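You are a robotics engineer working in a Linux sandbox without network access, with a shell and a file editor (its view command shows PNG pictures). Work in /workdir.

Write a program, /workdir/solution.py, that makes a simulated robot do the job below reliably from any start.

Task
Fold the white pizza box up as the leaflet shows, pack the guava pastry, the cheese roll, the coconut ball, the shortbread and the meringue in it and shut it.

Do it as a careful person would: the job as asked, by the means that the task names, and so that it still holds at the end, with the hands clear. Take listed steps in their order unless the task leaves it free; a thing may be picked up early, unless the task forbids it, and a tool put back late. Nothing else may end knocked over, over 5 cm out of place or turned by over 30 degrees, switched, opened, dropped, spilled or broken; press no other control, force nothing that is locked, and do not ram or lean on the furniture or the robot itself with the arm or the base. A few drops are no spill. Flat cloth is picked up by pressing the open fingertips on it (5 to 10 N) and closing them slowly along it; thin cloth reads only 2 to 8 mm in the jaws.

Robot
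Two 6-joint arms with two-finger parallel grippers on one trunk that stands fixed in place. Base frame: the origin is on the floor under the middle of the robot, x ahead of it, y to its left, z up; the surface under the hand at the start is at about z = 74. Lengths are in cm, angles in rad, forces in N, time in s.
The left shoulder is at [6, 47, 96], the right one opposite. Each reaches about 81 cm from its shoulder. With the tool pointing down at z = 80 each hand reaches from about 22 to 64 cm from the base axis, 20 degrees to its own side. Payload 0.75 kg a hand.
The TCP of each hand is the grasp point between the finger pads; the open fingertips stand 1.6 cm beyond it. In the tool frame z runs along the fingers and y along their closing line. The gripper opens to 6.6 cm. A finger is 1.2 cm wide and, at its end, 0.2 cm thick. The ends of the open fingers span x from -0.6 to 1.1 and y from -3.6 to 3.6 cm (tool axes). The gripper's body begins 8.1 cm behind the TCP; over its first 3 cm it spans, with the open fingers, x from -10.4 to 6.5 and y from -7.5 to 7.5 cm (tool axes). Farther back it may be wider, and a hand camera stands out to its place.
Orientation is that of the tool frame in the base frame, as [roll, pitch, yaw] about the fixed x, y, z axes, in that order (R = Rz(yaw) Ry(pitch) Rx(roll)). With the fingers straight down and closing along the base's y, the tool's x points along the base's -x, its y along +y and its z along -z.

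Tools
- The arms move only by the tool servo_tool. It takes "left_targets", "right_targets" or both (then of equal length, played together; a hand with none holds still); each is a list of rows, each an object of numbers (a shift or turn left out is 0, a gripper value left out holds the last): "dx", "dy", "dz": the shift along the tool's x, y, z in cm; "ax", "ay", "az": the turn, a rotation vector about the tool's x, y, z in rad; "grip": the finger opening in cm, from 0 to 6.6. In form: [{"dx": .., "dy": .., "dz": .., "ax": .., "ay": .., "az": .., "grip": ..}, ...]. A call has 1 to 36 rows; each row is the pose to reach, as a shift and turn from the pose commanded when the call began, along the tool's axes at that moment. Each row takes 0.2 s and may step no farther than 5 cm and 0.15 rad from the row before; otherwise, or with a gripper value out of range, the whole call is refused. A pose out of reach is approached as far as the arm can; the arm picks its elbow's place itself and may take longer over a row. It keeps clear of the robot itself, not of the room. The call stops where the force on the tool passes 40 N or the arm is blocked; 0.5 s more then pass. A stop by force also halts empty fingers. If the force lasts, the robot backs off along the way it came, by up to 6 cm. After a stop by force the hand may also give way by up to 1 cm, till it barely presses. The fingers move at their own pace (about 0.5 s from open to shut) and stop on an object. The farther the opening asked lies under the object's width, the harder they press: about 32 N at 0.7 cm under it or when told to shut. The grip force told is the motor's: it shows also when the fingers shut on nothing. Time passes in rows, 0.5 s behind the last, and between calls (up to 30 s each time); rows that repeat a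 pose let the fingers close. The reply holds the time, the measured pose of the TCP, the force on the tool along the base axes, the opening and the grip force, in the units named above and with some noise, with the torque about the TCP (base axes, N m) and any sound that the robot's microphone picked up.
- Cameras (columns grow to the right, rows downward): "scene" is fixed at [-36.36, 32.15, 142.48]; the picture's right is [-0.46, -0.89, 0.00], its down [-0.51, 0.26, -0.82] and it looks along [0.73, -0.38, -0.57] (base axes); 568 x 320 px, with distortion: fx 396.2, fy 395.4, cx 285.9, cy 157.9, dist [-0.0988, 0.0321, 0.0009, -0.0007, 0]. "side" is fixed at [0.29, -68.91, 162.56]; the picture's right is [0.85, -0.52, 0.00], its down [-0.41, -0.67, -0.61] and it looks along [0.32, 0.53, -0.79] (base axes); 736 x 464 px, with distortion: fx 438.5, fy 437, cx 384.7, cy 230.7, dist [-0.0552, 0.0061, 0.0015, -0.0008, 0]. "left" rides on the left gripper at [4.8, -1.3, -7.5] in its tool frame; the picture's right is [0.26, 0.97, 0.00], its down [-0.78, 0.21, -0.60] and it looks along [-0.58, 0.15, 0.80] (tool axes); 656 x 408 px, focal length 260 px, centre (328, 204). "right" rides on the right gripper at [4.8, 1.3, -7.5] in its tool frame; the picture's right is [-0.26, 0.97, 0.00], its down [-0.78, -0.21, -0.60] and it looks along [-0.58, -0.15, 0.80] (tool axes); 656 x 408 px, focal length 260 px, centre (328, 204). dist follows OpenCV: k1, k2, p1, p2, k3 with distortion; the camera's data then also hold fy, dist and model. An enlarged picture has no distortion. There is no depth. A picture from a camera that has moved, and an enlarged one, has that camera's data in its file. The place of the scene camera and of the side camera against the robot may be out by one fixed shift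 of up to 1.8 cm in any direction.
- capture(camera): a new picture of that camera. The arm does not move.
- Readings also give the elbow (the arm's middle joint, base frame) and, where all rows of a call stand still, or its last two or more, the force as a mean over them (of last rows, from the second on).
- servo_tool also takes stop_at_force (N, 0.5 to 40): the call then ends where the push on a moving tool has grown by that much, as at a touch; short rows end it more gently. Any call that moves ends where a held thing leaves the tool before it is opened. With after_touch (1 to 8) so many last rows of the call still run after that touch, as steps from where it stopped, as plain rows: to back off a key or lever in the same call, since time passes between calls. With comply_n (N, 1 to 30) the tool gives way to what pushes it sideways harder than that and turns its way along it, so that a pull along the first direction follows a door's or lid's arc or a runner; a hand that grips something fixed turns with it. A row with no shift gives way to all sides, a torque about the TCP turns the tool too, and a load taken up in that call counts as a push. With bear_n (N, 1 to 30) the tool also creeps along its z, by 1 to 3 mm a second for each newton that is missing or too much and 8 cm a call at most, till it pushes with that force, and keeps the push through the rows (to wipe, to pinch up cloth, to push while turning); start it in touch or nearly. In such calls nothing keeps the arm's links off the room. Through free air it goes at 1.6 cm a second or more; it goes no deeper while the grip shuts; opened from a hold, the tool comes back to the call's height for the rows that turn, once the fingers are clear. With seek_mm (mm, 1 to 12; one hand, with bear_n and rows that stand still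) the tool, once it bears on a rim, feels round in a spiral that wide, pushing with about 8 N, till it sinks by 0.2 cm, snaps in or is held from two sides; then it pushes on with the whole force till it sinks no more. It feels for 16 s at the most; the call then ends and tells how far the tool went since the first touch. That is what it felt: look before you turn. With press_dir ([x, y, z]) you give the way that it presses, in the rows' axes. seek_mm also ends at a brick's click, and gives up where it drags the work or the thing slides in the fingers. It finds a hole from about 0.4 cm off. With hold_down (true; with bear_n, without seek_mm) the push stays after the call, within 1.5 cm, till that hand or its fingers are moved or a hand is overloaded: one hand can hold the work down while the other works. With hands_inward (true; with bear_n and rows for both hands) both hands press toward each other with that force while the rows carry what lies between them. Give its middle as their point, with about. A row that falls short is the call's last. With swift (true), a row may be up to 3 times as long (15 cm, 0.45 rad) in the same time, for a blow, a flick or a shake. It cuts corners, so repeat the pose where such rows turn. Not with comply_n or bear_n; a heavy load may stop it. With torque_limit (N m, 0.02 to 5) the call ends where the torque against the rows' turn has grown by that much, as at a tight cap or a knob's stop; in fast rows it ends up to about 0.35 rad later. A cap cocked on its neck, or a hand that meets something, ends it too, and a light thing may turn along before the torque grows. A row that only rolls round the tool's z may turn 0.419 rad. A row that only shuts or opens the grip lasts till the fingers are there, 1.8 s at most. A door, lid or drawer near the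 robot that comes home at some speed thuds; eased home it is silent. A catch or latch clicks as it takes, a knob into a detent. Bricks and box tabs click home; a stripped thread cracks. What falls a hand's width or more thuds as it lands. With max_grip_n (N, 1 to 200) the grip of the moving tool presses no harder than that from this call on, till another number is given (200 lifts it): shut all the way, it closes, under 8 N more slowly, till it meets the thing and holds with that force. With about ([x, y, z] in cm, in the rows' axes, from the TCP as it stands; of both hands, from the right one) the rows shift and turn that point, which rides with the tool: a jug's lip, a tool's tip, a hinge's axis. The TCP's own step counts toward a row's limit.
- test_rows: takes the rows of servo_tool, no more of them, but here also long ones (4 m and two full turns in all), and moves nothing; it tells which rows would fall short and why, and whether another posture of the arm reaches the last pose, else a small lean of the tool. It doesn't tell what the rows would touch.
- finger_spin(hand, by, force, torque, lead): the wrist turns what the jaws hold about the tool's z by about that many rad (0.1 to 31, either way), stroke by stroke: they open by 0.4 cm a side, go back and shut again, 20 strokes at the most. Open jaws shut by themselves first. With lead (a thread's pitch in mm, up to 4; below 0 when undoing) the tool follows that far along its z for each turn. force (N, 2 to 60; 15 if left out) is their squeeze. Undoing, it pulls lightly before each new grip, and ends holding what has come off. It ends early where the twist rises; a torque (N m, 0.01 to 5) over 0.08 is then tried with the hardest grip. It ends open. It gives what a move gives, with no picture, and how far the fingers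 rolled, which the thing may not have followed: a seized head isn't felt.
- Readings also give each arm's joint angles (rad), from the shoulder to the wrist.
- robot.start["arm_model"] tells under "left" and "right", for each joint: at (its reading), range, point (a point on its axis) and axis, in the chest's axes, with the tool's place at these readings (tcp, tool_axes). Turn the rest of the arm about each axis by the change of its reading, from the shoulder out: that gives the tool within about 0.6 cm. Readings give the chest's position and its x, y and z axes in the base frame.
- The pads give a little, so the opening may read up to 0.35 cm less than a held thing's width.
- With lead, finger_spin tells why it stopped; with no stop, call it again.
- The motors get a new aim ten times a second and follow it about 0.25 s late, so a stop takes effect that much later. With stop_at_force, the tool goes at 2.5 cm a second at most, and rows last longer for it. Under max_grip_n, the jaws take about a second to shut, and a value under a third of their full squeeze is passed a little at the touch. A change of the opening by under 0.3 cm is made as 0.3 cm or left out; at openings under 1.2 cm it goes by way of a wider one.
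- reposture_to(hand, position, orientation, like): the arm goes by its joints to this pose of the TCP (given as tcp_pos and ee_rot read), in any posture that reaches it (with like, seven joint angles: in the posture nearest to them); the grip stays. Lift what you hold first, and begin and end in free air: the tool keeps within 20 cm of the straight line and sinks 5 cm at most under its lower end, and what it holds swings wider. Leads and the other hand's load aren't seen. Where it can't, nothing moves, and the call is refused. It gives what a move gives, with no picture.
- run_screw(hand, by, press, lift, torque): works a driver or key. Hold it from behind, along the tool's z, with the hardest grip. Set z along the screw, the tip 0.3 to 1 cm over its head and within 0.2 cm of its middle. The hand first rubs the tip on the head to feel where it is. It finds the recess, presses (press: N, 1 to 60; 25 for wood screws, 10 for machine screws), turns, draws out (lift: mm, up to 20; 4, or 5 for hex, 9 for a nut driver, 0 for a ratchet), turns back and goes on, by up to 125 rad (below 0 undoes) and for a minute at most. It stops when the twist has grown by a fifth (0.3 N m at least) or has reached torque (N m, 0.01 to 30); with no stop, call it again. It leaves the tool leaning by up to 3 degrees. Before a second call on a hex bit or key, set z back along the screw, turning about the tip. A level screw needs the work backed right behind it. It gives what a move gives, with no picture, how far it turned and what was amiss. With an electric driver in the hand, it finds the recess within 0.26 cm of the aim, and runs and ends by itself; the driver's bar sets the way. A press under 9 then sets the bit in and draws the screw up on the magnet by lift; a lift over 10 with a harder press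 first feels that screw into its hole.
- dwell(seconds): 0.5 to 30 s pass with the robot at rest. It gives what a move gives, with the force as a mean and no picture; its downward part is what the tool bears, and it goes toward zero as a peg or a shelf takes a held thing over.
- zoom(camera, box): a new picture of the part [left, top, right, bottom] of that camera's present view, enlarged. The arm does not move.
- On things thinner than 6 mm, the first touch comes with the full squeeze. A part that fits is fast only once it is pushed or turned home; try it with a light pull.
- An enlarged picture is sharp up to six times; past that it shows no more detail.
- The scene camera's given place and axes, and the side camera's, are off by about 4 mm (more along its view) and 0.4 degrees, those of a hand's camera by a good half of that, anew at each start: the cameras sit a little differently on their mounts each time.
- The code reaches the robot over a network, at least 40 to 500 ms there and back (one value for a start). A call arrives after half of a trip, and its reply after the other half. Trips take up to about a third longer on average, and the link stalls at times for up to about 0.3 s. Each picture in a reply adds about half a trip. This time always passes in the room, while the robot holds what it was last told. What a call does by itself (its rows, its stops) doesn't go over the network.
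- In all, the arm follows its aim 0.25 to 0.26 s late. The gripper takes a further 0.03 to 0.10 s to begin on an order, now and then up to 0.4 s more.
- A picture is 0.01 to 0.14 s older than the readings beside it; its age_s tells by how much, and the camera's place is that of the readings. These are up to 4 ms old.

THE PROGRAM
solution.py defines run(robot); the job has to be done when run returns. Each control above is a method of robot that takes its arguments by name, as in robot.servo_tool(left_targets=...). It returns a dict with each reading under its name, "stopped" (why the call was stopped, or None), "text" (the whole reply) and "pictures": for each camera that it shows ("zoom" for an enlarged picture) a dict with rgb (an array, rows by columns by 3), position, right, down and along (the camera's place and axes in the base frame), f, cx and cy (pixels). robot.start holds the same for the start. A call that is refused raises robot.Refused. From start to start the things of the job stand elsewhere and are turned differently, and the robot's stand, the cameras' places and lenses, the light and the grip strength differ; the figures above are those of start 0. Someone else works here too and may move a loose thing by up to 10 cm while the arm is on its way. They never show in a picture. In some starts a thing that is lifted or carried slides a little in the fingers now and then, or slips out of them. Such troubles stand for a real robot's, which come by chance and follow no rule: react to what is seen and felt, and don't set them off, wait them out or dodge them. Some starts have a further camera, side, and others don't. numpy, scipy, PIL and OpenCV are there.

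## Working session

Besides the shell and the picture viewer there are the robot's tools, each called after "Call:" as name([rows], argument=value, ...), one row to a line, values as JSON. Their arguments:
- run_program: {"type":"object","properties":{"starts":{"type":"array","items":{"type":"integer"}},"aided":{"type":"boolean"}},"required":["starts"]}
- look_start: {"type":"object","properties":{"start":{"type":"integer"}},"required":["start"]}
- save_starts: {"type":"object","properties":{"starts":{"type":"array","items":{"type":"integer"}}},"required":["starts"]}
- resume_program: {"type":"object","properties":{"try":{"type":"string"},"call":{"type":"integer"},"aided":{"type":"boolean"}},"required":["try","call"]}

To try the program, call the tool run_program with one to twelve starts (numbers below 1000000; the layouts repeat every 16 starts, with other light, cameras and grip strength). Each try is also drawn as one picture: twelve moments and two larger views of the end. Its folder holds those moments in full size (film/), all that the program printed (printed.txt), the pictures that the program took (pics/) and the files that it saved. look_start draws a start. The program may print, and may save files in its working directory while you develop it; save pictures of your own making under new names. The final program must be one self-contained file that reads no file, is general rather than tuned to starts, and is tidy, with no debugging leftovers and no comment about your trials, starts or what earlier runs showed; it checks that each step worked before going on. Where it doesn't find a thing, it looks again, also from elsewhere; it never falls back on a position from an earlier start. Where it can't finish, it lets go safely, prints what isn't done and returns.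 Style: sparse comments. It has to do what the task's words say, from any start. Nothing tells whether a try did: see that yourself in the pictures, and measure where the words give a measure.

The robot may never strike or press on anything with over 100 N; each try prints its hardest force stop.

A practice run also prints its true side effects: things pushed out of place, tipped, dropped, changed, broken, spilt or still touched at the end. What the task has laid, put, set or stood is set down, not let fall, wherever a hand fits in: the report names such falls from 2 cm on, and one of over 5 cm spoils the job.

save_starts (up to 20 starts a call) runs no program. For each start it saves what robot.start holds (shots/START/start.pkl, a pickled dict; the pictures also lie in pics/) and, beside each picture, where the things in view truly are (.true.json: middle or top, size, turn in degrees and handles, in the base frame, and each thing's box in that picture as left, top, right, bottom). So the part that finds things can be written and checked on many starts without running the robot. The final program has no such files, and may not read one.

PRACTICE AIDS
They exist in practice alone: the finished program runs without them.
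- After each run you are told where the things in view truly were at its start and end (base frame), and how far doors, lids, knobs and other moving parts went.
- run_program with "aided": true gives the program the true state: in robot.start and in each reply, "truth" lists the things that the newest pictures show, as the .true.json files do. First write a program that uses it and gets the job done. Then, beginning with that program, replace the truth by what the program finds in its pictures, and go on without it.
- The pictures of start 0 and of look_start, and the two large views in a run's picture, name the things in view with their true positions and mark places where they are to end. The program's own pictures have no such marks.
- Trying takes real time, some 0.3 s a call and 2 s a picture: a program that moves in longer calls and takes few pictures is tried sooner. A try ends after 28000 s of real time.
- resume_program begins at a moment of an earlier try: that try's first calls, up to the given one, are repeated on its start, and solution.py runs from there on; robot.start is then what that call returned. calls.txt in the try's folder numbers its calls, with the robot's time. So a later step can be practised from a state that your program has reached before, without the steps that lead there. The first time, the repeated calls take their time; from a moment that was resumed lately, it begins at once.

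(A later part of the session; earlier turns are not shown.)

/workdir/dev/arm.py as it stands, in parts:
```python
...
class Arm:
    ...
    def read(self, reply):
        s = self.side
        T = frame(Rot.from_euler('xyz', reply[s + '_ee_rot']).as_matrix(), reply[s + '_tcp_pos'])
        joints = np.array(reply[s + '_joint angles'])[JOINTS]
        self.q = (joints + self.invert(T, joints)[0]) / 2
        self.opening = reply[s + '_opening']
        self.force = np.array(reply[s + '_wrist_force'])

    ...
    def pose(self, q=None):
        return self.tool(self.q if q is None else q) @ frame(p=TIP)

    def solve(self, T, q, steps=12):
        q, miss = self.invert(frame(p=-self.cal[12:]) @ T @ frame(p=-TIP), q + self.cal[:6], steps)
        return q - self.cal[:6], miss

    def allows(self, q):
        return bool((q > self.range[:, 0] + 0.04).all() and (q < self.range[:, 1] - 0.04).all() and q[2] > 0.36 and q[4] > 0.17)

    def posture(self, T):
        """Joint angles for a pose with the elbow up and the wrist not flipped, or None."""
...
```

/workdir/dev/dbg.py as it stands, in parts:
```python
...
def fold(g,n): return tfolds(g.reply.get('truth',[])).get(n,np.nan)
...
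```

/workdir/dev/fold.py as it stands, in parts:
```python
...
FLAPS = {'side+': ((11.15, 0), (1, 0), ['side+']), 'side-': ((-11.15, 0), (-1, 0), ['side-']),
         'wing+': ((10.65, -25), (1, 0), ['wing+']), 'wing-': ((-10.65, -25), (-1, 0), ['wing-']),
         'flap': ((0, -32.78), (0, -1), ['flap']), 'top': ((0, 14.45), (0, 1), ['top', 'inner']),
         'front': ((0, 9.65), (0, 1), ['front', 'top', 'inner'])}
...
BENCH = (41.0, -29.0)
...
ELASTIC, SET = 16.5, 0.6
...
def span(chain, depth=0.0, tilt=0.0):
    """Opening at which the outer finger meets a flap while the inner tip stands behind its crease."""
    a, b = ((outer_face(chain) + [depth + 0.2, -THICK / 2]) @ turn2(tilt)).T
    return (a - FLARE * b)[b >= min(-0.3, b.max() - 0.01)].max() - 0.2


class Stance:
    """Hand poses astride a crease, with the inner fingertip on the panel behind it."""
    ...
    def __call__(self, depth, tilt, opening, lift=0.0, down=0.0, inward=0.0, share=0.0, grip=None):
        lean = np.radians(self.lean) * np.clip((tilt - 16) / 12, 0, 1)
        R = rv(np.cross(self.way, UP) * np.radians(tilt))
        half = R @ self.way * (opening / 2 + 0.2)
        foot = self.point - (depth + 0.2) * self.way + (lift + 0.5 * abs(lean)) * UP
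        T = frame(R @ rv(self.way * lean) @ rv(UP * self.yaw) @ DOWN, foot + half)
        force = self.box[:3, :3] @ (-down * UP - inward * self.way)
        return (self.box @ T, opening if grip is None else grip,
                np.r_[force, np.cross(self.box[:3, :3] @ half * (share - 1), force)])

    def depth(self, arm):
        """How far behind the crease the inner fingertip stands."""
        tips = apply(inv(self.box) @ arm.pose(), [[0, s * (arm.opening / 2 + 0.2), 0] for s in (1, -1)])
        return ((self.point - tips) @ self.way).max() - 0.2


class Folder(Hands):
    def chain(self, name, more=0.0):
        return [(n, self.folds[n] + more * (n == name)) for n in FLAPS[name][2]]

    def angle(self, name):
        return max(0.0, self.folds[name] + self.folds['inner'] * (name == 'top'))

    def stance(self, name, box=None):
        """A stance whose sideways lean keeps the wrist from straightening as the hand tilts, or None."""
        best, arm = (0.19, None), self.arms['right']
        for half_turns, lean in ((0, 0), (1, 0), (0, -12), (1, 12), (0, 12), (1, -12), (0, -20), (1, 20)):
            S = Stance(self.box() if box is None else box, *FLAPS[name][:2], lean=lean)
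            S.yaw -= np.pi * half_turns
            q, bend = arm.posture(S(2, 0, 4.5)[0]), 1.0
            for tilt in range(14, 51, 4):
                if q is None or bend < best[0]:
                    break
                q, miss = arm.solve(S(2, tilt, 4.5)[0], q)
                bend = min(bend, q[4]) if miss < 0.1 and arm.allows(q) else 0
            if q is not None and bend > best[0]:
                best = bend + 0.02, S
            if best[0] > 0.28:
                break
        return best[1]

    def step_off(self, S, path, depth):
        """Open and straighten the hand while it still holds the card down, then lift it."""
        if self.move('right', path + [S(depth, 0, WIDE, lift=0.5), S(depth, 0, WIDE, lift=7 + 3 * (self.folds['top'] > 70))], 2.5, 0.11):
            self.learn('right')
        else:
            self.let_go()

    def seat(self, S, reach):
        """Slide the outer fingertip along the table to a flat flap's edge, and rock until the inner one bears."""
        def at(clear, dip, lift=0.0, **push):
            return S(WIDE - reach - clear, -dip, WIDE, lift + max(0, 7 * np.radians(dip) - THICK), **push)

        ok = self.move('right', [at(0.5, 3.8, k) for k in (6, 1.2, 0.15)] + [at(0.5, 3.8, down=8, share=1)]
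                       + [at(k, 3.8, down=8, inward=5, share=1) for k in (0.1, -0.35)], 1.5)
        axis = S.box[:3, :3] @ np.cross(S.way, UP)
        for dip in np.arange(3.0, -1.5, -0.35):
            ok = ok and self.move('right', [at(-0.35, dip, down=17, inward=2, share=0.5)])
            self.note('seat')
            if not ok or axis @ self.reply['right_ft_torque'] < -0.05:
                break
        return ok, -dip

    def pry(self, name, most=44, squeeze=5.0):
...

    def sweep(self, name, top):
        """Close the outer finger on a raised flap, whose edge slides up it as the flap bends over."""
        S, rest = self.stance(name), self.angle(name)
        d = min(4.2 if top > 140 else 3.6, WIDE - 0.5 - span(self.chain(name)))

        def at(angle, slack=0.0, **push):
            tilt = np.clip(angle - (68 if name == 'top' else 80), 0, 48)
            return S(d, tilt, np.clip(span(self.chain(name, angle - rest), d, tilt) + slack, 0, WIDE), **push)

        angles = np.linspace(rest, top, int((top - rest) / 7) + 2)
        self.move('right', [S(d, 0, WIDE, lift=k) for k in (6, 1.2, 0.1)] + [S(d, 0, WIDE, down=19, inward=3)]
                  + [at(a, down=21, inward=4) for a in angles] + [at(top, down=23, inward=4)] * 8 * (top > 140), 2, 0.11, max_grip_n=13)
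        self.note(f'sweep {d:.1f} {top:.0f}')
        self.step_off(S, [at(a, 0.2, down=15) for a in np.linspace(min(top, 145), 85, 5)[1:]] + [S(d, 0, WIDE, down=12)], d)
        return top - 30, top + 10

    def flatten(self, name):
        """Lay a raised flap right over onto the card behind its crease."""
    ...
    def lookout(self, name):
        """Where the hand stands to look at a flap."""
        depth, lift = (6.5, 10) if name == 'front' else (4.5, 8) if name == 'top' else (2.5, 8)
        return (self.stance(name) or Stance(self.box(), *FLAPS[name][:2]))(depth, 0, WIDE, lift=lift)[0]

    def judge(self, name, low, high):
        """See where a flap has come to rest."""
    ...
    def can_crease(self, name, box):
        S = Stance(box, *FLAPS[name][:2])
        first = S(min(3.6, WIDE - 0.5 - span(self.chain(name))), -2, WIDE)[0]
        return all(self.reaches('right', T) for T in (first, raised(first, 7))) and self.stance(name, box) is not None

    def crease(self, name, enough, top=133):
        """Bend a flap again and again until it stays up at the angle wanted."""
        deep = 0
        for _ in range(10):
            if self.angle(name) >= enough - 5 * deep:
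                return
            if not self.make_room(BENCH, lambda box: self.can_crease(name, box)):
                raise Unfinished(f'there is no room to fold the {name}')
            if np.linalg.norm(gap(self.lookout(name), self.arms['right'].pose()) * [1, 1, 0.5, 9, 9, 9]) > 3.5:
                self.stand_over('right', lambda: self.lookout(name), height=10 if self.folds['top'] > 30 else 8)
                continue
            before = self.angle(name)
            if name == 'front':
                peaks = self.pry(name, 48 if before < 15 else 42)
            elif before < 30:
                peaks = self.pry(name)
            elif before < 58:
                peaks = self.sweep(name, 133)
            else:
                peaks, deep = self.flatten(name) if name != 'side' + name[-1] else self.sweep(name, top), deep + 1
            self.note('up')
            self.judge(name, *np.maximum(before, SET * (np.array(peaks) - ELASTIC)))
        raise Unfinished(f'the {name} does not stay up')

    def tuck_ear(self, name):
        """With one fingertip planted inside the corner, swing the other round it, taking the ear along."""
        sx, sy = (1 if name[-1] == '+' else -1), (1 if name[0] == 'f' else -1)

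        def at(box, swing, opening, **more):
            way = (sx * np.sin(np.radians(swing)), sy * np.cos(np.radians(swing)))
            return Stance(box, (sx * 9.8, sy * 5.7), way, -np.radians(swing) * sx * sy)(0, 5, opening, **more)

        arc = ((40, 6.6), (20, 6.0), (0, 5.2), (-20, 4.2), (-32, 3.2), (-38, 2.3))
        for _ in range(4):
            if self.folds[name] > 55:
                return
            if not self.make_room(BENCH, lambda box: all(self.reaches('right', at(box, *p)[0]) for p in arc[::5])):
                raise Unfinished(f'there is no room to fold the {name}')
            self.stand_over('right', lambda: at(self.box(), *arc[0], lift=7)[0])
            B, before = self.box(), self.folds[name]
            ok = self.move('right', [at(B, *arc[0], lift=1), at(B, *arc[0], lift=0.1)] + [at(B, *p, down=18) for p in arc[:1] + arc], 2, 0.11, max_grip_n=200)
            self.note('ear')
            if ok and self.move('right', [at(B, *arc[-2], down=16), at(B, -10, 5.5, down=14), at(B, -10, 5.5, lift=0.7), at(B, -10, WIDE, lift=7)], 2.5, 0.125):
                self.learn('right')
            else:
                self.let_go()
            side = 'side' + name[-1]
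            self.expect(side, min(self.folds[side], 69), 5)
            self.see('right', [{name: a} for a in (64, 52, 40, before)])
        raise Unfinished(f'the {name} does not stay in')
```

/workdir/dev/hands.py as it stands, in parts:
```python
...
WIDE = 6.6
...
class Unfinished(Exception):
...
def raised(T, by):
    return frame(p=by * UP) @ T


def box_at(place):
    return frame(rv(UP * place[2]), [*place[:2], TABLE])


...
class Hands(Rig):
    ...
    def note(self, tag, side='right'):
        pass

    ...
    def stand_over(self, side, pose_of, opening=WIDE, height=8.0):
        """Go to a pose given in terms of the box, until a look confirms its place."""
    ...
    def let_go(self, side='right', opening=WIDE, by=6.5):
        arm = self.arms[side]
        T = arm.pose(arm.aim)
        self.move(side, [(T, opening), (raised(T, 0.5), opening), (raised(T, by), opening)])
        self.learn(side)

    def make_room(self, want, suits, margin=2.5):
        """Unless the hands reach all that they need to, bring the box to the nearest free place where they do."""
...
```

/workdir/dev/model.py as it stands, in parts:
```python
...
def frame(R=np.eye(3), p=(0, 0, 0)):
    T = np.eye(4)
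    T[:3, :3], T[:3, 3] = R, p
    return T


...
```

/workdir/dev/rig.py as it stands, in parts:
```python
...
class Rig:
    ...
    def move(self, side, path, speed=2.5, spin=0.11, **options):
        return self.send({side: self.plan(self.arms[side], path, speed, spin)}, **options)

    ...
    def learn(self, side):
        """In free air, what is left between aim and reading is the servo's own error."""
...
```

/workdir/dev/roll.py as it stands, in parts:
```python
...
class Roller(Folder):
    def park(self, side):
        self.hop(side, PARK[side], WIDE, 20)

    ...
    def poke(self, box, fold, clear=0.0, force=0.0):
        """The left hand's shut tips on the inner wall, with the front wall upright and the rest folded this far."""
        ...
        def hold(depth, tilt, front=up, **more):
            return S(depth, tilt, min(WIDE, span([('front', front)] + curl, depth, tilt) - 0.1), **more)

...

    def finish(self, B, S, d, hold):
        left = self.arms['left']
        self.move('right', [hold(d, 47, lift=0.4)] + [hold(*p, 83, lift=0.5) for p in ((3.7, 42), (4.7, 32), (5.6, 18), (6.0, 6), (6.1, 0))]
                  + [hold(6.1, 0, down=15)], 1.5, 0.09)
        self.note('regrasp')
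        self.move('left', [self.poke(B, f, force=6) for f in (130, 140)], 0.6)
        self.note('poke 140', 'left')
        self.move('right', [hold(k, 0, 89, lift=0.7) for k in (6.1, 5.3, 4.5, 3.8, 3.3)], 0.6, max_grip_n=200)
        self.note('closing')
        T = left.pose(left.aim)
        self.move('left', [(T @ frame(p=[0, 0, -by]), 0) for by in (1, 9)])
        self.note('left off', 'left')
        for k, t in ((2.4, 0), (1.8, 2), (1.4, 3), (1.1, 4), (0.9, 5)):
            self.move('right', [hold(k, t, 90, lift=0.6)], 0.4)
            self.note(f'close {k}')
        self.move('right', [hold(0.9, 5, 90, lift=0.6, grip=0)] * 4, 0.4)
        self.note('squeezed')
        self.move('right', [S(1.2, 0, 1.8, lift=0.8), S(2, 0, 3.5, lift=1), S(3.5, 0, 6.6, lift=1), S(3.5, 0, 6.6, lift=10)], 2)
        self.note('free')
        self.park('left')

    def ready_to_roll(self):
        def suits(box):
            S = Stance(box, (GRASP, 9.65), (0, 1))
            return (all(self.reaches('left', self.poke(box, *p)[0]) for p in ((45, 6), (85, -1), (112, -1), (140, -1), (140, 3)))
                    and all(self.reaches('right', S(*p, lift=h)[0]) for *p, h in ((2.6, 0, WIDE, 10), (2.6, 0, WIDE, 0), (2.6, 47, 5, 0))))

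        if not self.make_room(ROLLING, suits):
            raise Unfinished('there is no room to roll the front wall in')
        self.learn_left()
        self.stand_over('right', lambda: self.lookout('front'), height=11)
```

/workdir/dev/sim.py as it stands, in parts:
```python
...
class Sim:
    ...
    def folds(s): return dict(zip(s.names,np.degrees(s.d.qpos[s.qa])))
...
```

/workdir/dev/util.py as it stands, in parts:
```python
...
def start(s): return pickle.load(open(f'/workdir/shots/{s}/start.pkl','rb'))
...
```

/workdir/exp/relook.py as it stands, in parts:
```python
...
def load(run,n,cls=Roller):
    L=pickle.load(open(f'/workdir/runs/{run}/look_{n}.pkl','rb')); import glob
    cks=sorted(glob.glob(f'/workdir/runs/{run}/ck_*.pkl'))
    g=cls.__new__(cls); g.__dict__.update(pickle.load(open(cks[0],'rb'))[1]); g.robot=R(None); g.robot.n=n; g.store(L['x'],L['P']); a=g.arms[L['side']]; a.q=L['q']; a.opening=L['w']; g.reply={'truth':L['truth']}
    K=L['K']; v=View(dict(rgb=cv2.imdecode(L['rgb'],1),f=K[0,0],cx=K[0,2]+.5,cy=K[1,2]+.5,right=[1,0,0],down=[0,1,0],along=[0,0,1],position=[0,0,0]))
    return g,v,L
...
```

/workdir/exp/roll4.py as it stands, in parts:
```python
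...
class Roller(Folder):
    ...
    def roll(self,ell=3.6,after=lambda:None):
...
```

```bash
cd /workdir; mkdir -p bak; cp -r dev bak/dev_1145; rm -f bak/dev_1145/mosaic.npy; python - <<'E'
s=open('dev/fold.py').read()
s=s.replace('''        lean = np.radians(self.lean) * np.clip((tilt - 16) / 12, 0, 1)
''','''        lean = np.radians(self.lean)
''')
a=s.index('    def stance(self, name, box=None):'); b=s.index('    def sweep(')
s=s[:a]+'''    def stance(self, name, box=None):
        """A stance that the wrist can tilt in; it leans sideways if it must and the flap is already off the table."""
        arm, flat, best = self.arms['right'], self.angle(name) < 9 and name != 'front', None
        for lean, half_turns in [(k, n) for k in ((0,) if flat else (0, -12, 12, -20, 20)) for n in (0, 1)]:
            S = Stance(self.box() if box is None else box, *FLAPS[name][:2], lean=lean)
            S.yaw -= np.pi * half_turns
            q, S.most = arm.posture(S(2, 0, 4.5)[0]), 0
            for tilt in range(12, 52, 3) if q is not None else ():
                q, miss = arm.solve(S(2, tilt, 4.5)[0], q)
                if miss > 0.1 or not arm.allows(q) or q[4] < 0.24:
                    break
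                S.most = tilt
            if S.most >= (18 if flat else 51) and (best is None or S.most > best.most + 3):
                best = S
            if S.most == 51:
                break
        return best

    def step_off(self, S, path, depth):
        """Open and straighten the hand while it still holds the card down, then lift it."""
        arm = self.arms['right']
        for _ in range(2):
            if self.move('right', path + [S(depth, 0, WIDE, lift=0.5), S(depth, 0, WIDE, lift=7 + 3 * (self.folds['top'] > 70))]):
                return self.learn('right')
            path = [(raised(arm.pose(arm.aim), 0.3), WIDE)]
        self.let_go()

    def pry(self, name, attempt=0, most=44):
        """Pinch a low flap's edge against the card behind its crease, and tilt the hand to raise it.

        Gives the least and the most that it may have been bent to."""
        S, arm, rest = self.stance(name), self.arms['right'], self.angle(name)
        S.point += np.cross(S.way, UP) * (0, 1.5, -1.5)[attempt % 3]
        reach = 5.65 if name == 'front' else span(self.chain(name))
        flat = rest < 4 and name != 'front'
        tilt = -(2.3, 2.8, 2.0, 3.2)[attempt % 4] if flat else -1.2
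        squeeze = ((11.5, 10, 12.5)[attempt % 3] if flat else 10 if rest < 9 else 7.5) - 2.5 * (name == 'top' and attempt < 2)
        d = WIDE - 0.45 - reach
        way_in = [S(d - 1.5, tilt, WIDE, lift=k) for k in (9, 1.2)] if name == 'front' else [S(d, tilt, WIDE, lift=6)]
        ok = self.move('right', way_in + [S(d, tilt, WIDE, lift=k) for k in (1.1, 0.15)] + [S(d, tilt, WIDE, down=17, share=0.5)]
                       + [S(d, tilt, reach + d - 0.6, down=17, inward=2, share=0.5)] * 3, 1.5, max_grip_n=squeeze)
        if name == 'front':
            ok = ok and self.move('right', [S(d, tilt, reach + d - 0.6, down=17, inward=2, grip=reach + d - 1.6)] * 3)
        self.note('close')
        w, d = arm.opening, S.depth(arm)
        tilts = [t for t in (-0.5, 1, 2.5, 4, 6, 8, 10, 12, 14, 16, 18, 21, 24, 27, 30, 33, 36, 39, 42, 44, 48) if t <= min(most, S.most)]
        if ok:
            self.move('right', [S(d, t, w - t * (t + 2 * rest) / 2400, down=23 if flat else 21, inward=8 if flat else 6,
                                  grip=max(0, w - 1 - t / 25)) for t in tilts], 1.0, 0.09)
            self.note('tilt')
        stayed, d = ok and arm.opening > arm.grip + 0.3, S.depth(arm)
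        self.step_off(S, [S(d, tilts[-1] * 0.6, min(WIDE, arm.opening + 1), down=12), S(d, 0, WIDE, down=12)] * ok, d)
        return rest + tilts[-1] * stayed, rest + 1.8 * tilts[-1]

'''+s[b:]
a=s.index('        deep = 0\n'); b=s.index('    def tuck_ear')
s=s[:a]+'''        deep = pries = 0
        for _ in range(24):
            if self.angle(name) >= enough - 5 * deep:
                return
            if not self.make_room(BENCH, lambda box: self.can_crease(name, box)):
                raise Unfinished(f'there is no room to fold the {name}')
            if np.linalg.norm(gap(self.lookout(name), self.arms['right'].pose()) * [1, 1, 0.5, 9, 9, 9]) > 3.5:
                self.stand_over('right', lambda: self.lookout(name), height=10 if self.folds['top'] > 30 else 8)
                continue
            before = self.angle(name)
            if name == 'front':
                peaks = self.pry(name, 0, 48 if before < 15 else 42)
            elif before < 30:
                peaks, pries = self.pry(name, pries), pries + 1
            elif before < 58:
                peaks = self.sweep(name, 133)
            else:
                peaks, deep = self.flatten(name) if name != 'side' + name[-1] else self.sweep(name, top), deep + 1
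            self.note('up')
            self.judge(name, *np.maximum(before, SET * (np.array(peaks) - ELASTIC)))
        raise Unfinished(f'the {name} does not stay up')

'''+s[b:]
open('dev/fold.py','w').write(s)
s=open('dev/roll.py').read()
a=s.index('    def finish('); b=s.index('    def ready_to_roll')
s=s[:a]+'''    def finish(self, B, S, d, hold):
        left, right = self.arms['left'], self.arms['right']
        self.move('right', [hold(d, 47, lift=0.4)] + [hold(*p, 83, lift=0.5) for p in ((3.7, 42), (4.7, 32), (5.6, 18), (6.0, 6), (6.1, 0))]
                  + [hold(6.1, 0, down=15)], 1.5, 0.09)
        self.note('regrasp')
        self.move('left', [self.poke(B, f, force=5) for f in (130, 138)], 0.6)
        self.note('poke 140', 'left')
        self.move('right', [hold(k, 0, 89, lift=0.35) for k in (6.1, 5.3, 4.5, 3.8, 3.3)], 0.6, max_grip_n=200)
        self.note('closing')
        T = left.pose(left.aim)
        self.move('left', [(T @ frame(p=[0, 0, -by]), 0) for by in (1, 9)])
        self.note('left off', 'left')
        for k in range(12):
            w = right.opening
            if w < 1.05:
                break
            self.move('right', [S(w - 0.3, (5, 8, 2)[k % 3], w, lift=0.2, grip=max(0, w - 1.0))] * 3, 0.6)
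            self.note('squeeze')
        self.move('right', [S(0.75, 5, right.opening, lift=0.3, grip=0)] * 5)
        self.note('squeezed')
        self.move('right', [S(1.0, 3, right.opening + 0.5, lift=0.4)] * 3)
        self.note('eased')
        self.move('right', [S(1.2, 0, 2, lift=0.8), S(2, 0, 3.5, lift=1), S(3.5, 0, WIDE, lift=1), S(3.5, 0, WIDE, lift=10)], 2)
        self.note('free')
        self.park('left')

'''+s[b:]
open('dev/roll.py','w').write(s)
E
python exp/leanmap.py >/dev/null; cat > exp/leanmap.py <<'E'
import sys; sys.path[:0]=['/workdir/dev']
from roll import *
import pickle,time
class R: start=pickle.load(open('shots/3/start.pkl','rb'))
g=Roller(R)
for name in('side+','wing+'):
  print(name)
  for x in(30,34,38,42,45):
    row=[]
    for th in(-20,-10,0,10):
        for y in(-34,-28,-22,-16):
            S=g.stance(name,box_at([x,y,np.radians(th)]))
            row.append(' -- ' if S is None else '%3d%s'%(S.most,'*' if S.yaw<0 else ' '))
        row.append('|')
    print('  ',x,*row)
E
python exp/leanmap.py
```

```text
side+
   30  51   51   51   51  |  51   51   51   51  |  18   51   51   51  |  --   21   51   51  |
   34  51   51   51   51  |  51   51   51   51  |  21   51   51   51  |  18   24   51   51  |
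   38  51   51   51   51  |  51   51   51   51  |  24   51   51   51  |  21   27   51   51  |
   42  51   51   51   51  |  51   51   51   51  |  27   51   51   51  |  24   30   51   51  |
   45  51   51   51   51  |  51   51   51   51  |  30   51   51   51  |  27   30   51   --  |
wing+
   30  --   --   --   --  |  --   --   --   --  |  18*  --   --   --  |  51*  18   --   --  |
   34  --   --   --   --  |  --   --   --   --  |  18   18*  --   18  |  51*  21   18   18  |
   38  --   --   --   18  |  18   --   --   18  |  21   18   18   21  |  51*  24   21   21  |
   42  18   --   18   51  |  21   18   18   21  |  24   21   21   24  |  51*  27   27   27  |
   45  18   18   21   51  |  21   21   21   24  |  27   24   24   24  |  51*  30   27   27  |
```

View /workdir/runs/038_start3/film.png

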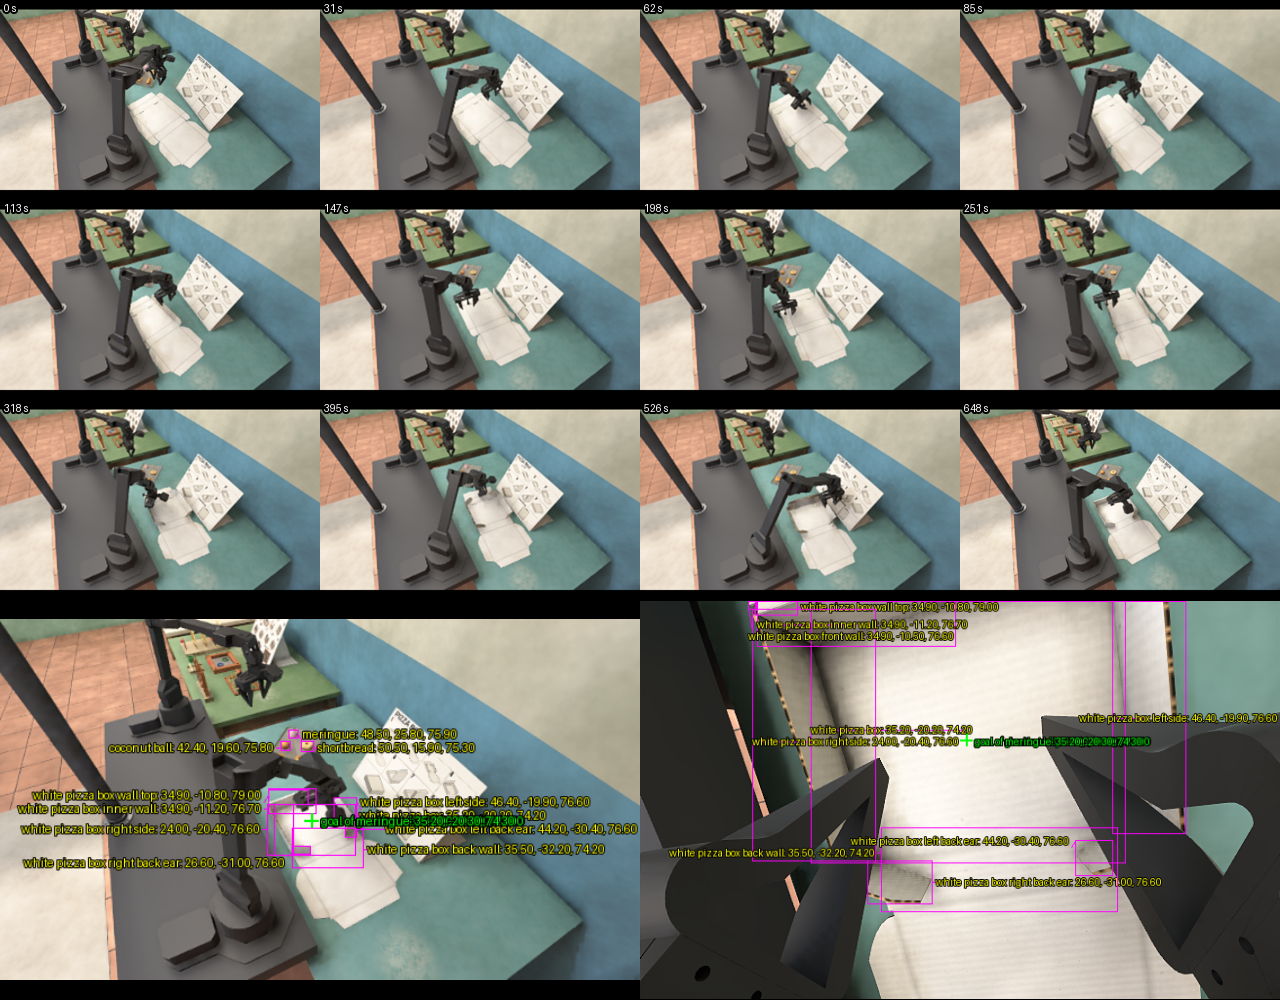

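```bash
cd /workdir
sed -i 's/(18 if flat else 51)/(15 if flat else 51)/; s/q\[4\] < 0.24/q[4] < 0.22/' dev/fold.py; cat dev/sim.py; cat exp/t11.py
```

```text
"""Local stand-in built from my own measurements; for designing motions only."""
import mujoco, pickle, copy
from arm import *
from util import truth as layout_truth
def fmt(v): return ' '.join(f'{x:.6g}' for x in np.ravel(v))
def quat(R): q=Rot.from_matrix(R).as_quat(); return fmt(np.r_[q[3],q[:3]])
FING=[(x,y,z) for z,xs,ys in((1.6,(-.21,.8),(0,.2)),(-3.4,(-1.96,1.79),(.47,2.4)),(-5,(-2.4,2.1),(.62,3.0)),(-8,(-2.4,2.0),(.9,3.0))) for x in xs for y in ys]
class Refused(Exception): pass
class Sim:
    Refused=Refused
    def __init__(s,start=11,box=(39.5,-35,0),rest={},k=.8,mu=.62,mut=.45,muc=.45,kear=None,klid=None,extra='',soft=.5,peaks={},strength={'inner':1.1}):
        st=pickle.load(open(f'/workdir/shots/{start}/start.pkl','rb')); s.start=st
        s.arms={a:Arm(a,st) for a in('left','right')}
        meshes=''.join(f'<mesh name="{n}" vertex="{fmt([[x/100,y/100,z/100] for x,y in v[3] for z in(-.14,.14)])}"/>' for n,v in PANELS.items())
        meshes+=''.join(f'<mesh name="f{g}" vertex="{fmt(np.array(FING)*[1,g,1]/100)}"/>' for g in(1,-1))
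        s.k={}
        PARTS={'base':[[(-11.15,-9.65),(11.15,-9.65),(11.15,8.75),(-11.15,8.75)]]+[[(a,c),(b,c),(b,d),(a,d)] for a,b,c,d in((-11.15,11.15,9.2,9.65),(-4.34,4.34,8.75,9.2),(7.96,11.15,8.75,9.2),(-11.15,-7.96,8.75,9.2))],
               'inner':[PANELS['inner'][3]]+[[(g*4.4,19.6),(g*7.9,19.6),(g*7.75,20.02),(g*4.55,20.02)] for g in(1,-1)]}
        for n,ps in PARTS.items(): meshes+=''.join(f'<mesh name="{n}{i}" vertex="{fmt([[x/100,y/100,z/100] for x,y in p for z in(-.14,.14)])}"/>' for i,p in enumerate(ps))
        def geoms(n): return ''.join(f'<geom name="{m if i else n}" type="mesh" mesh="{m}" density="1800" friction="{muc}" contype="1" conaffinity="3"/>' for i,m in enumerate([f'{n}{i}' for i in range(len(PARTS[n]))] if n in PARTS else [n]))
        def panel(n):
            par,pt,way,poly=PANELS[n]; j='<freejoint name="box"/>'
            if par:
                a=np.array(poly); on=a[abs((a-pt)@way)<.12]; ln=np.ptp(on@[way[1],-way[0]])
                s.k[n]=kk=(kear if kear and 'ear' in n else klid if klid and n in('back','lid') else k*ln/18.8*strength.get(n,1))*0.573
                j=f'<joint name="{n}" pos="{fmt([pt[0]/100,pt[1]/100,0])}" axis="{way[1]} {-way[0]} 0" stiffness="{kk}" damping="{kk*.012}" armature="4e-4" range="-.7 2.62" frictionloss="{kk*.026}" solreffriction="0.003 1" solimpfriction=".999 .999 .001"/>'
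            pos=f'pos="{box[0]/100} {box[1]/100} 0.7414" quat="{quat(rv([0,0,np.radians(box[2])]))}"' if not par else ''
            return f'<body name="{n}" {pos}>{j}{geoms(n)}'+''.join(panel(c) for c in PANELS if PANELS[c][0]==n)+'</body>'
        def armxml(a):
            A=s.arms[a]; x=''
            for i in range(6):
                K=STIFFNESS[i]/100; J=[.3,.8,.6,.1,.3,.02][i]
                x+=f'<body gravcomp="1"><inertial pos="{fmt(A.point[i]/100)}" mass=".05" diaginertia="1e-4 1e-4 1e-4"/><joint name="{a}{i}" pos="{fmt(A.point[i]/100)}" axis="{fmt(A.axis[i])}" ref="{A.at[i]}" armature="{J}" damping="{2*np.sqrt(K*J)*1.2}" frictionloss="{K*A.band[i]*.8}" solreffriction="0.004 1" solimpfriction=".99 .99 .001"/>'
            c=f'contype="2" conaffinity="7" priority="1" friction="{mu}"'
            x+=f'<body name="{a}hand" gravcomp="1" pos="{fmt(A.home[:3,3]/100)}" quat="{quat(A.home[:3,:3])}"><geom name="{a}palm" type="box" size=".035 .075 .015" pos="-0.005 0 -.096" mass=".3" {c}/><geom name="{a}cam" type="box" size=".014 .014 .014" pos=".051 {.013 if a=="right" else -.013} -.085" mass=".01" {c}/><geom name="{a}dcam" type="box" size=".033 .024 .024" pos="-.072 0 -.122" mass=".01" {c}/><geom name="{a}back" type="box" size=".035 .035 .06" pos="0 0 -.17" mass=".01" {c}/>'
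            for g in(1,-1): x+=f'<body name="{a}f{g}" gravcomp="1"><joint name="{a}f{g}" type="slide" axis="0 {g} 0" armature=".5" damping="80" frictionloss=".5"/><geom name="{a}f{g}" type="mesh" mesh="f{g}" mass=".05" {c}/></body>'
            return x+'</body>'*7
        xml=f'''<mujoco><compiler angle="radian"/><option timestep="0.001" gravity="0 0 -1" integrator="implicitfast" cone="elliptic" impratio="10"><flag multiccd="enable"/></option>
<default><geom solref="0.004 1" solimp=".95 .99 .001"/></default><asset>{meshes}</asset><worldbody><geom name="table" type="plane" size="2 2 .1" pos="0 0 .74" priority="2" friction="{mut}" contype="4" conaffinity="3"/>
<geom name="platform" type="box" size=".15 .7 .04" pos="0.01 0 .87" contype="4" conaffinity="3"/>{extra}{panel('base')}{armxml('left')}{armxml('right')}</worldbody>
<contact>{''.join(f'<exclude body1="{a}f1" body2="{a}f-1"/>' for a in s.arms)}</contact><equality>{''.join(f'<joint joint1="{a}f1" joint2="{a}f-1" solref="0.003 1" solimp=".99 .99 .001"/>' for a in s.arms)}</equality></mujoco>'''
        s.m=m=mujoco.MjModel.from_xml_string(xml); s.d=d=mujoco.MjData(m)
        s.names=[n for n in PANELS if n!='base']; s.qa=np.array([m.joint(n).qposadr[0] for n in s.names])
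        s.ji=np.array([m.joint(n).id for n in s.names]); s.k0=m.jnt_stiffness[s.ji].copy(); s.soft=soft; s.hook=None
        s.peak=np.array([np.radians((peaks.get(n) or (rest[n]+7.5)/.57) if rest.get(n) else 16.5) for n in s.names])
        d.qpos[s.qa]=[np.radians(rest.get(n,0)) for n in s.names]
        s.J={a:(np.array([m.joint(f'{a}{i}').qposadr[0] for i in range(6)]),np.array([m.joint(f'{a}{i}').dofadr[0] for i in range(6)])) for a in s.arms}
        s.G={a:(np.array([m.joint(f'{a}f{g}').qposadr[0] for g in(1,-1)]),np.array([m.joint(f'{a}f{g}').dofadr[0] for g in(1,-1)])) for a in s.arms}
        s.cmd={}; s.grip={}; s.gcur={}; s.gmax={}; s.gf={}; s.tau={}; s.T={}
        for a,A in s.arms.items():
            d.qpos[s.J[a][0]]=A.q; d.qpos[s.G[a][0]]=.033; s.cmd[a]=A.q.copy(); s.grip[a]=s.gcur[a]=6.6; s.gmax[a]=32; s.T[a]=A.chain(A.q)[0]
        s.n=0; s.frames=[]; s.touch={}; s.locked=False; s.step(100)
    def put(s,a,q):
        s.d.qpos[s.J[a][0]]=q; s.cmd[a]=q.copy(); s.T[a]=s.arms[a].chain(q)[0]
    def step(s,n,to={}):
        m,d=s.m,s.d; q0={a:s.cmd[a].copy() for a in to}
        for i in range(n//2):
            for a in s.arms:
                if a in to: s.cmd[a]=q0[a]+(to[a]-q0[a])*(2*i+2)/n
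                s.tau[a]=d.qfrc_applied[s.J[a][1]]=STIFFNESS/100*(s.cmd[a]-d.qpos[s.J[a][0]])
                s.gcur[a]+=min(.026,max(-.026,s.grip[a]-s.gcur[a]))
                s.gf[a]=f=min(32,max(-s.gmax[a],46*(s.gcur[a]-200*d.qpos[s.G[a][0][0]]))); d.qfrc_applied[s.G[a][1]]=f
            if i%5==0:
                s.peak=np.maximum(s.peak,d.qpos[s.qa])
                m.qpos_spring[s.qa]=r=.53*(s.peak-np.radians(16.5)); m.jnt_stiffness[s.ji]=s.k0*np.radians(16.5)/(s.peak-r)
            mujoco.mj_step(m,d,2)
            if s.hook and i%50==49: s.hook(s)
        for c in s.contacts():
            if any(k in c[0]+c[1] for k in('palm','cam','tback','platform')) or('left' in c[0]+c[1] and 'right' in c[0]+c[1]): s.touch[c[:2]]=max(s.touch.get(c[:2],0),c[2])
        s.frames.append((d.time,d.qpos.copy()))
    def contacts(s,least=.3):
        out={}; f=np.zeros(6)
        for i in range(s.d.ncon):
            c=s.d.contact[i]; mujoco.mj_contactForce(s.m,s.d,i,f); k=(s.m.geom(c.geom1).name,s.m.geom(c.geom2).name); out[k]=out.get(k,0)+f[0]
        return [(*k,round(v,1)) for k,v in out.items() if v>least]
    def forces(s,geom):
        B=s.boxframe(); f=np.zeros(6); out={}
        for i in range(s.d.ncon):
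            c=s.d.contact[i]; n=(s.m.geom(c.geom1).name,s.m.geom(c.geom2).name)
            if geom in n:
                mujoco.mj_contactForce(s.m,s.d,i,f); w=B[:3,:3].T@(c.frame.reshape(3,3).T@f[:3])*(1 if n[0]==geom else -1); o=n[1] if n[0]==geom else n[0]
                if f[0]>.05: e=out.setdefault(o,[np.zeros(3),np.zeros(3),0,np.zeros(3)]); e[0]+=w; e[1]+=apply(inv(B),c.pos*100)*f[0]; e[2]+=f[0]; e[3]+=B[:3,:3].T@c.frame[:3]*(1 if n[0]==geom else -1)*f[0]
        return {o:(e[0],e[1]/e[2],e[3]/e[2]) for o,e in out.items()}
    def folds(s): return dict(zip(s.names,np.degrees(s.d.qpos[s.qa])))
    def boxframe(s):
        b=s.d.body('base'); return frame(b.xmat.reshape(3,3).copy(),b.xpos*100)@frame(p=[0,0,-.14])
    def wrench(s,a):
        J=s.arms[a].chain(s.d.qpos[s.J[a][0]])[1]*np.array([.01]*3+[1]*3)[:,None]; return -np.linalg.solve(J.T,s.tau[a])
    def reply(s,stopped=None):
        r={'stopped':stopped,'text':stopped or '','clock':s.d.time,'pictures':{}}
        for a,A in s.arms.items():
            q=s.d.qpos[s.J[a][0]]; T=A.chain(q)[0]; w=s.wrench(a)
            r.update({a+'_tcp_pos':T[:3,3],a+'_ee_rot':Rot.from_matrix(T[:3,:3]).as_euler('xyz'),a+'_joint angles':np.insert(q,2,0),a+'_wrist_force':w[:3],a+'_ft_torque':w[3:],a+'_opening':round(200*s.d.qpos[s.G[a][0][0]],2),a+'_grip_force':round(max(0,-s.gf[a]),1)})
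        B=s.boxframe(); r['truth']=[{'name':'white pizza box','centre':np.round(B[:3,3]+[0,0,.14],1).tolist(),'yaw':np.degrees(np.arctan2(B[1,0],B[0,0]))+180,'tilt':round(np.degrees(np.arccos(min(1,B[2,2]))))}]
        from dbg import NAMES
        f=s.folds(); r['truth']+=[{'name':'white pizza box '+k,'now':float(f[v])} for k,v in NAMES.items()]
        return r
    def dwell(s,seconds): s.step(int(seconds*1000)); return s.reply()
    def servo_tool(s,left_targets=None,right_targets=None,max_grip_n=None,**kw):
        s.n+=1; rows={a:r for a,r in(('left',left_targets),('right',right_targets)) if r}; T0={a:s.T[a] for a in rows}
        for a in rows:
            if max_grip_n: s.gmax[a]=min(32,max_grip_n)
            P=[frame()]+[frame(rv([r['ax'],r['ay'],r['az']]),[r['dx'],r['dy'],r['dz']]) for r in rows[a]]
            for p,q in zip(P,P[1:]):
                e=gap(p,q)
                if np.linalg.norm(e[:3])>5 or np.linalg.norm(e[3:])>.15 or len(P)>37: raise Refused(str(e))
        for k in range(len(next(iter(rows.values())))):
            to={}
            for a in rows:
                r=rows[a][k]; s.T[a]=T0[a]@frame(rv([r['ax'],r['ay'],r['az']]),[r['dx'],r['dy'],r['dz']]); to[a]=s.arms[a].invert(s.T[a],s.cmd[a])[0]; s.grip[a]=r['grip']
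            s.step(200,to)
            for a in rows:
                J=s.arms[a].chain(s.d.qpos[s.J[a][0]])[1]*np.array([.01]*3+[1]*3)[:,None]
                if np.linalg.norm(np.linalg.solve(J.T,s.tau[a]-(s.m.dof_damping*s.d.qvel)[s.J[a][1]])[:3])>45:
                    for b in rows: s.put(b,s.d.qpos[s.J[b][0]].copy())
                    s.step(400); return s.reply('force limit')
        s.step(400); return s.reply()
    def film(s,times,views=((0,0),),name='/workdir/v.png',centre=(0,8,5),scale=11,size=260,cols=6):
        d=mujoco.MjData(s.m); tiles=[]; ts=np.array([f[0] for f in s.frames]); B0=None
        for t in times:
            d.qpos[:]=s.frames[abs(ts-t).argmin()][1]; mujoco.mj_kinematics(s.m,d); b=d.body('base')
            if B0 is None: B0=frame(rv([0,0,np.arctan2(b.xmat[3],b.xmat[0])]),[*(b.xpos[:2]*100),74])
            for az,el in views:
                im=np.full((size,size,3),255,np.uint8); R=rv([0,0,np.radians(az)])@rv([0,np.radians(el),0]); ex,ey=R[:,1]*-1,-R[:,2]
                px=lambda P:(np.c_[(P-centre)@ex,(P-centre)@ey]*scale*8+size*4).astype(np.int32)
                if el==0: cv2.line(im,(0,int(size/2+centre[2]*scale)),(size,int(size/2+centre[2]*scale)),(0,160,160))
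                def body(n,P,col):
                    b=d.body(n); cv2.polylines(im,[cv2.convexHull(px(apply(inv(B0)@frame(b.xmat.reshape(3,3),b.xpos*100),P)))],True,col,1,cv2.LINE_AA,3)
                for n,v in PANELS.items(): body(n,[[x,y,z] for x,y in v[3] for z in(-.14,.14)],(200,120,0) if 'ear' in n else (170,170,170) if 'side' in n else (0,150,0) if 'wing' in n else (0,0,0))
                for a,col in(('right',(220,0,0)),('left',(0,0,220))):
                    for g in(1,-1): body(f'{a}f{g}',np.array(FING)*[1,g,1],col)
                    body(a+'hand',[[x,y,z] for x in(-4,3) for y in(-7.5,7.5) for z in(-11.1,-8.1)],col); body(a+'hand',[[x,y,z] for x in(-10.4,-4) for y in(-2.4,2.4) for z in(-14.6,-9.8)],col)
                cv2.putText(im,f'{t:.1f}',(3,12),0,.4,(0,0,0)); im[-1]=im[:,-1]=0; tiles.append(im)
        while len(tiles)%cols: tiles.append(tiles[0]*0+255)
        cv2.imwrite(name,np.vstack([np.hstack(tiles[i:i+cols]) for i in range(0,len(tiles),cols)])[...,::-1])
def local(cls,**kw):
    import dbg
    dbg.LOG=__import__('sys').stdout; dbg.save=lambda g:None
    s=Sim(**kw); s.start=dict(s.start,**s.reply()); g=cls(s)
    from rig import BOX,FOLD,FOLDS
    def look(*a,**k):
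        B=s.boxframe(); g.x[BOX]=[B[0,3],B[1,3],np.arctan2(B[1,0],B[0,0])]; f=s.folds(); g.x[FOLD]=[f[n] for n in FOLDS]; g.seen=(None,None); return True
    g.look=g.see=look; look(); g.room=np.full((170,320),50.); g.table_edge=15.; g.robot=s; return s,g
import sys; sys.path[:0]=['/workdir/dev']
import dbg,sim,time
from tracing import *
from roll import *
def make(muc=.45,top=59,inner=0,front=45,sides=(82,66),**kw):
    s,g=sim.local(traced(Roller),muc=muc,box=(35,-21,0),rest={'side+':sides[0],'side-':sides[1],'fear+':70,'fear-':70,'bear+':62,'bear-':62,'top':top,'inner':inner,'front':front},peaks={'side+':147,'side-':147,'top':147 if top>55 else 0,'inner':147 if inner>55 else 0},**kw)
    g.shot=lambda side:None; g.search=lambda *a:True; g.best_fit=lambda *a:True
    g.park('left'); g.hop('right',g.lookout('front'),WIDE,12); g.see()
    return s,g
if __name__=='__main__':
    s,g=make(**eval(f'dict({sys.argv[1]})'))
    g.roll_in(); print(s.touch,s.d.time)
```

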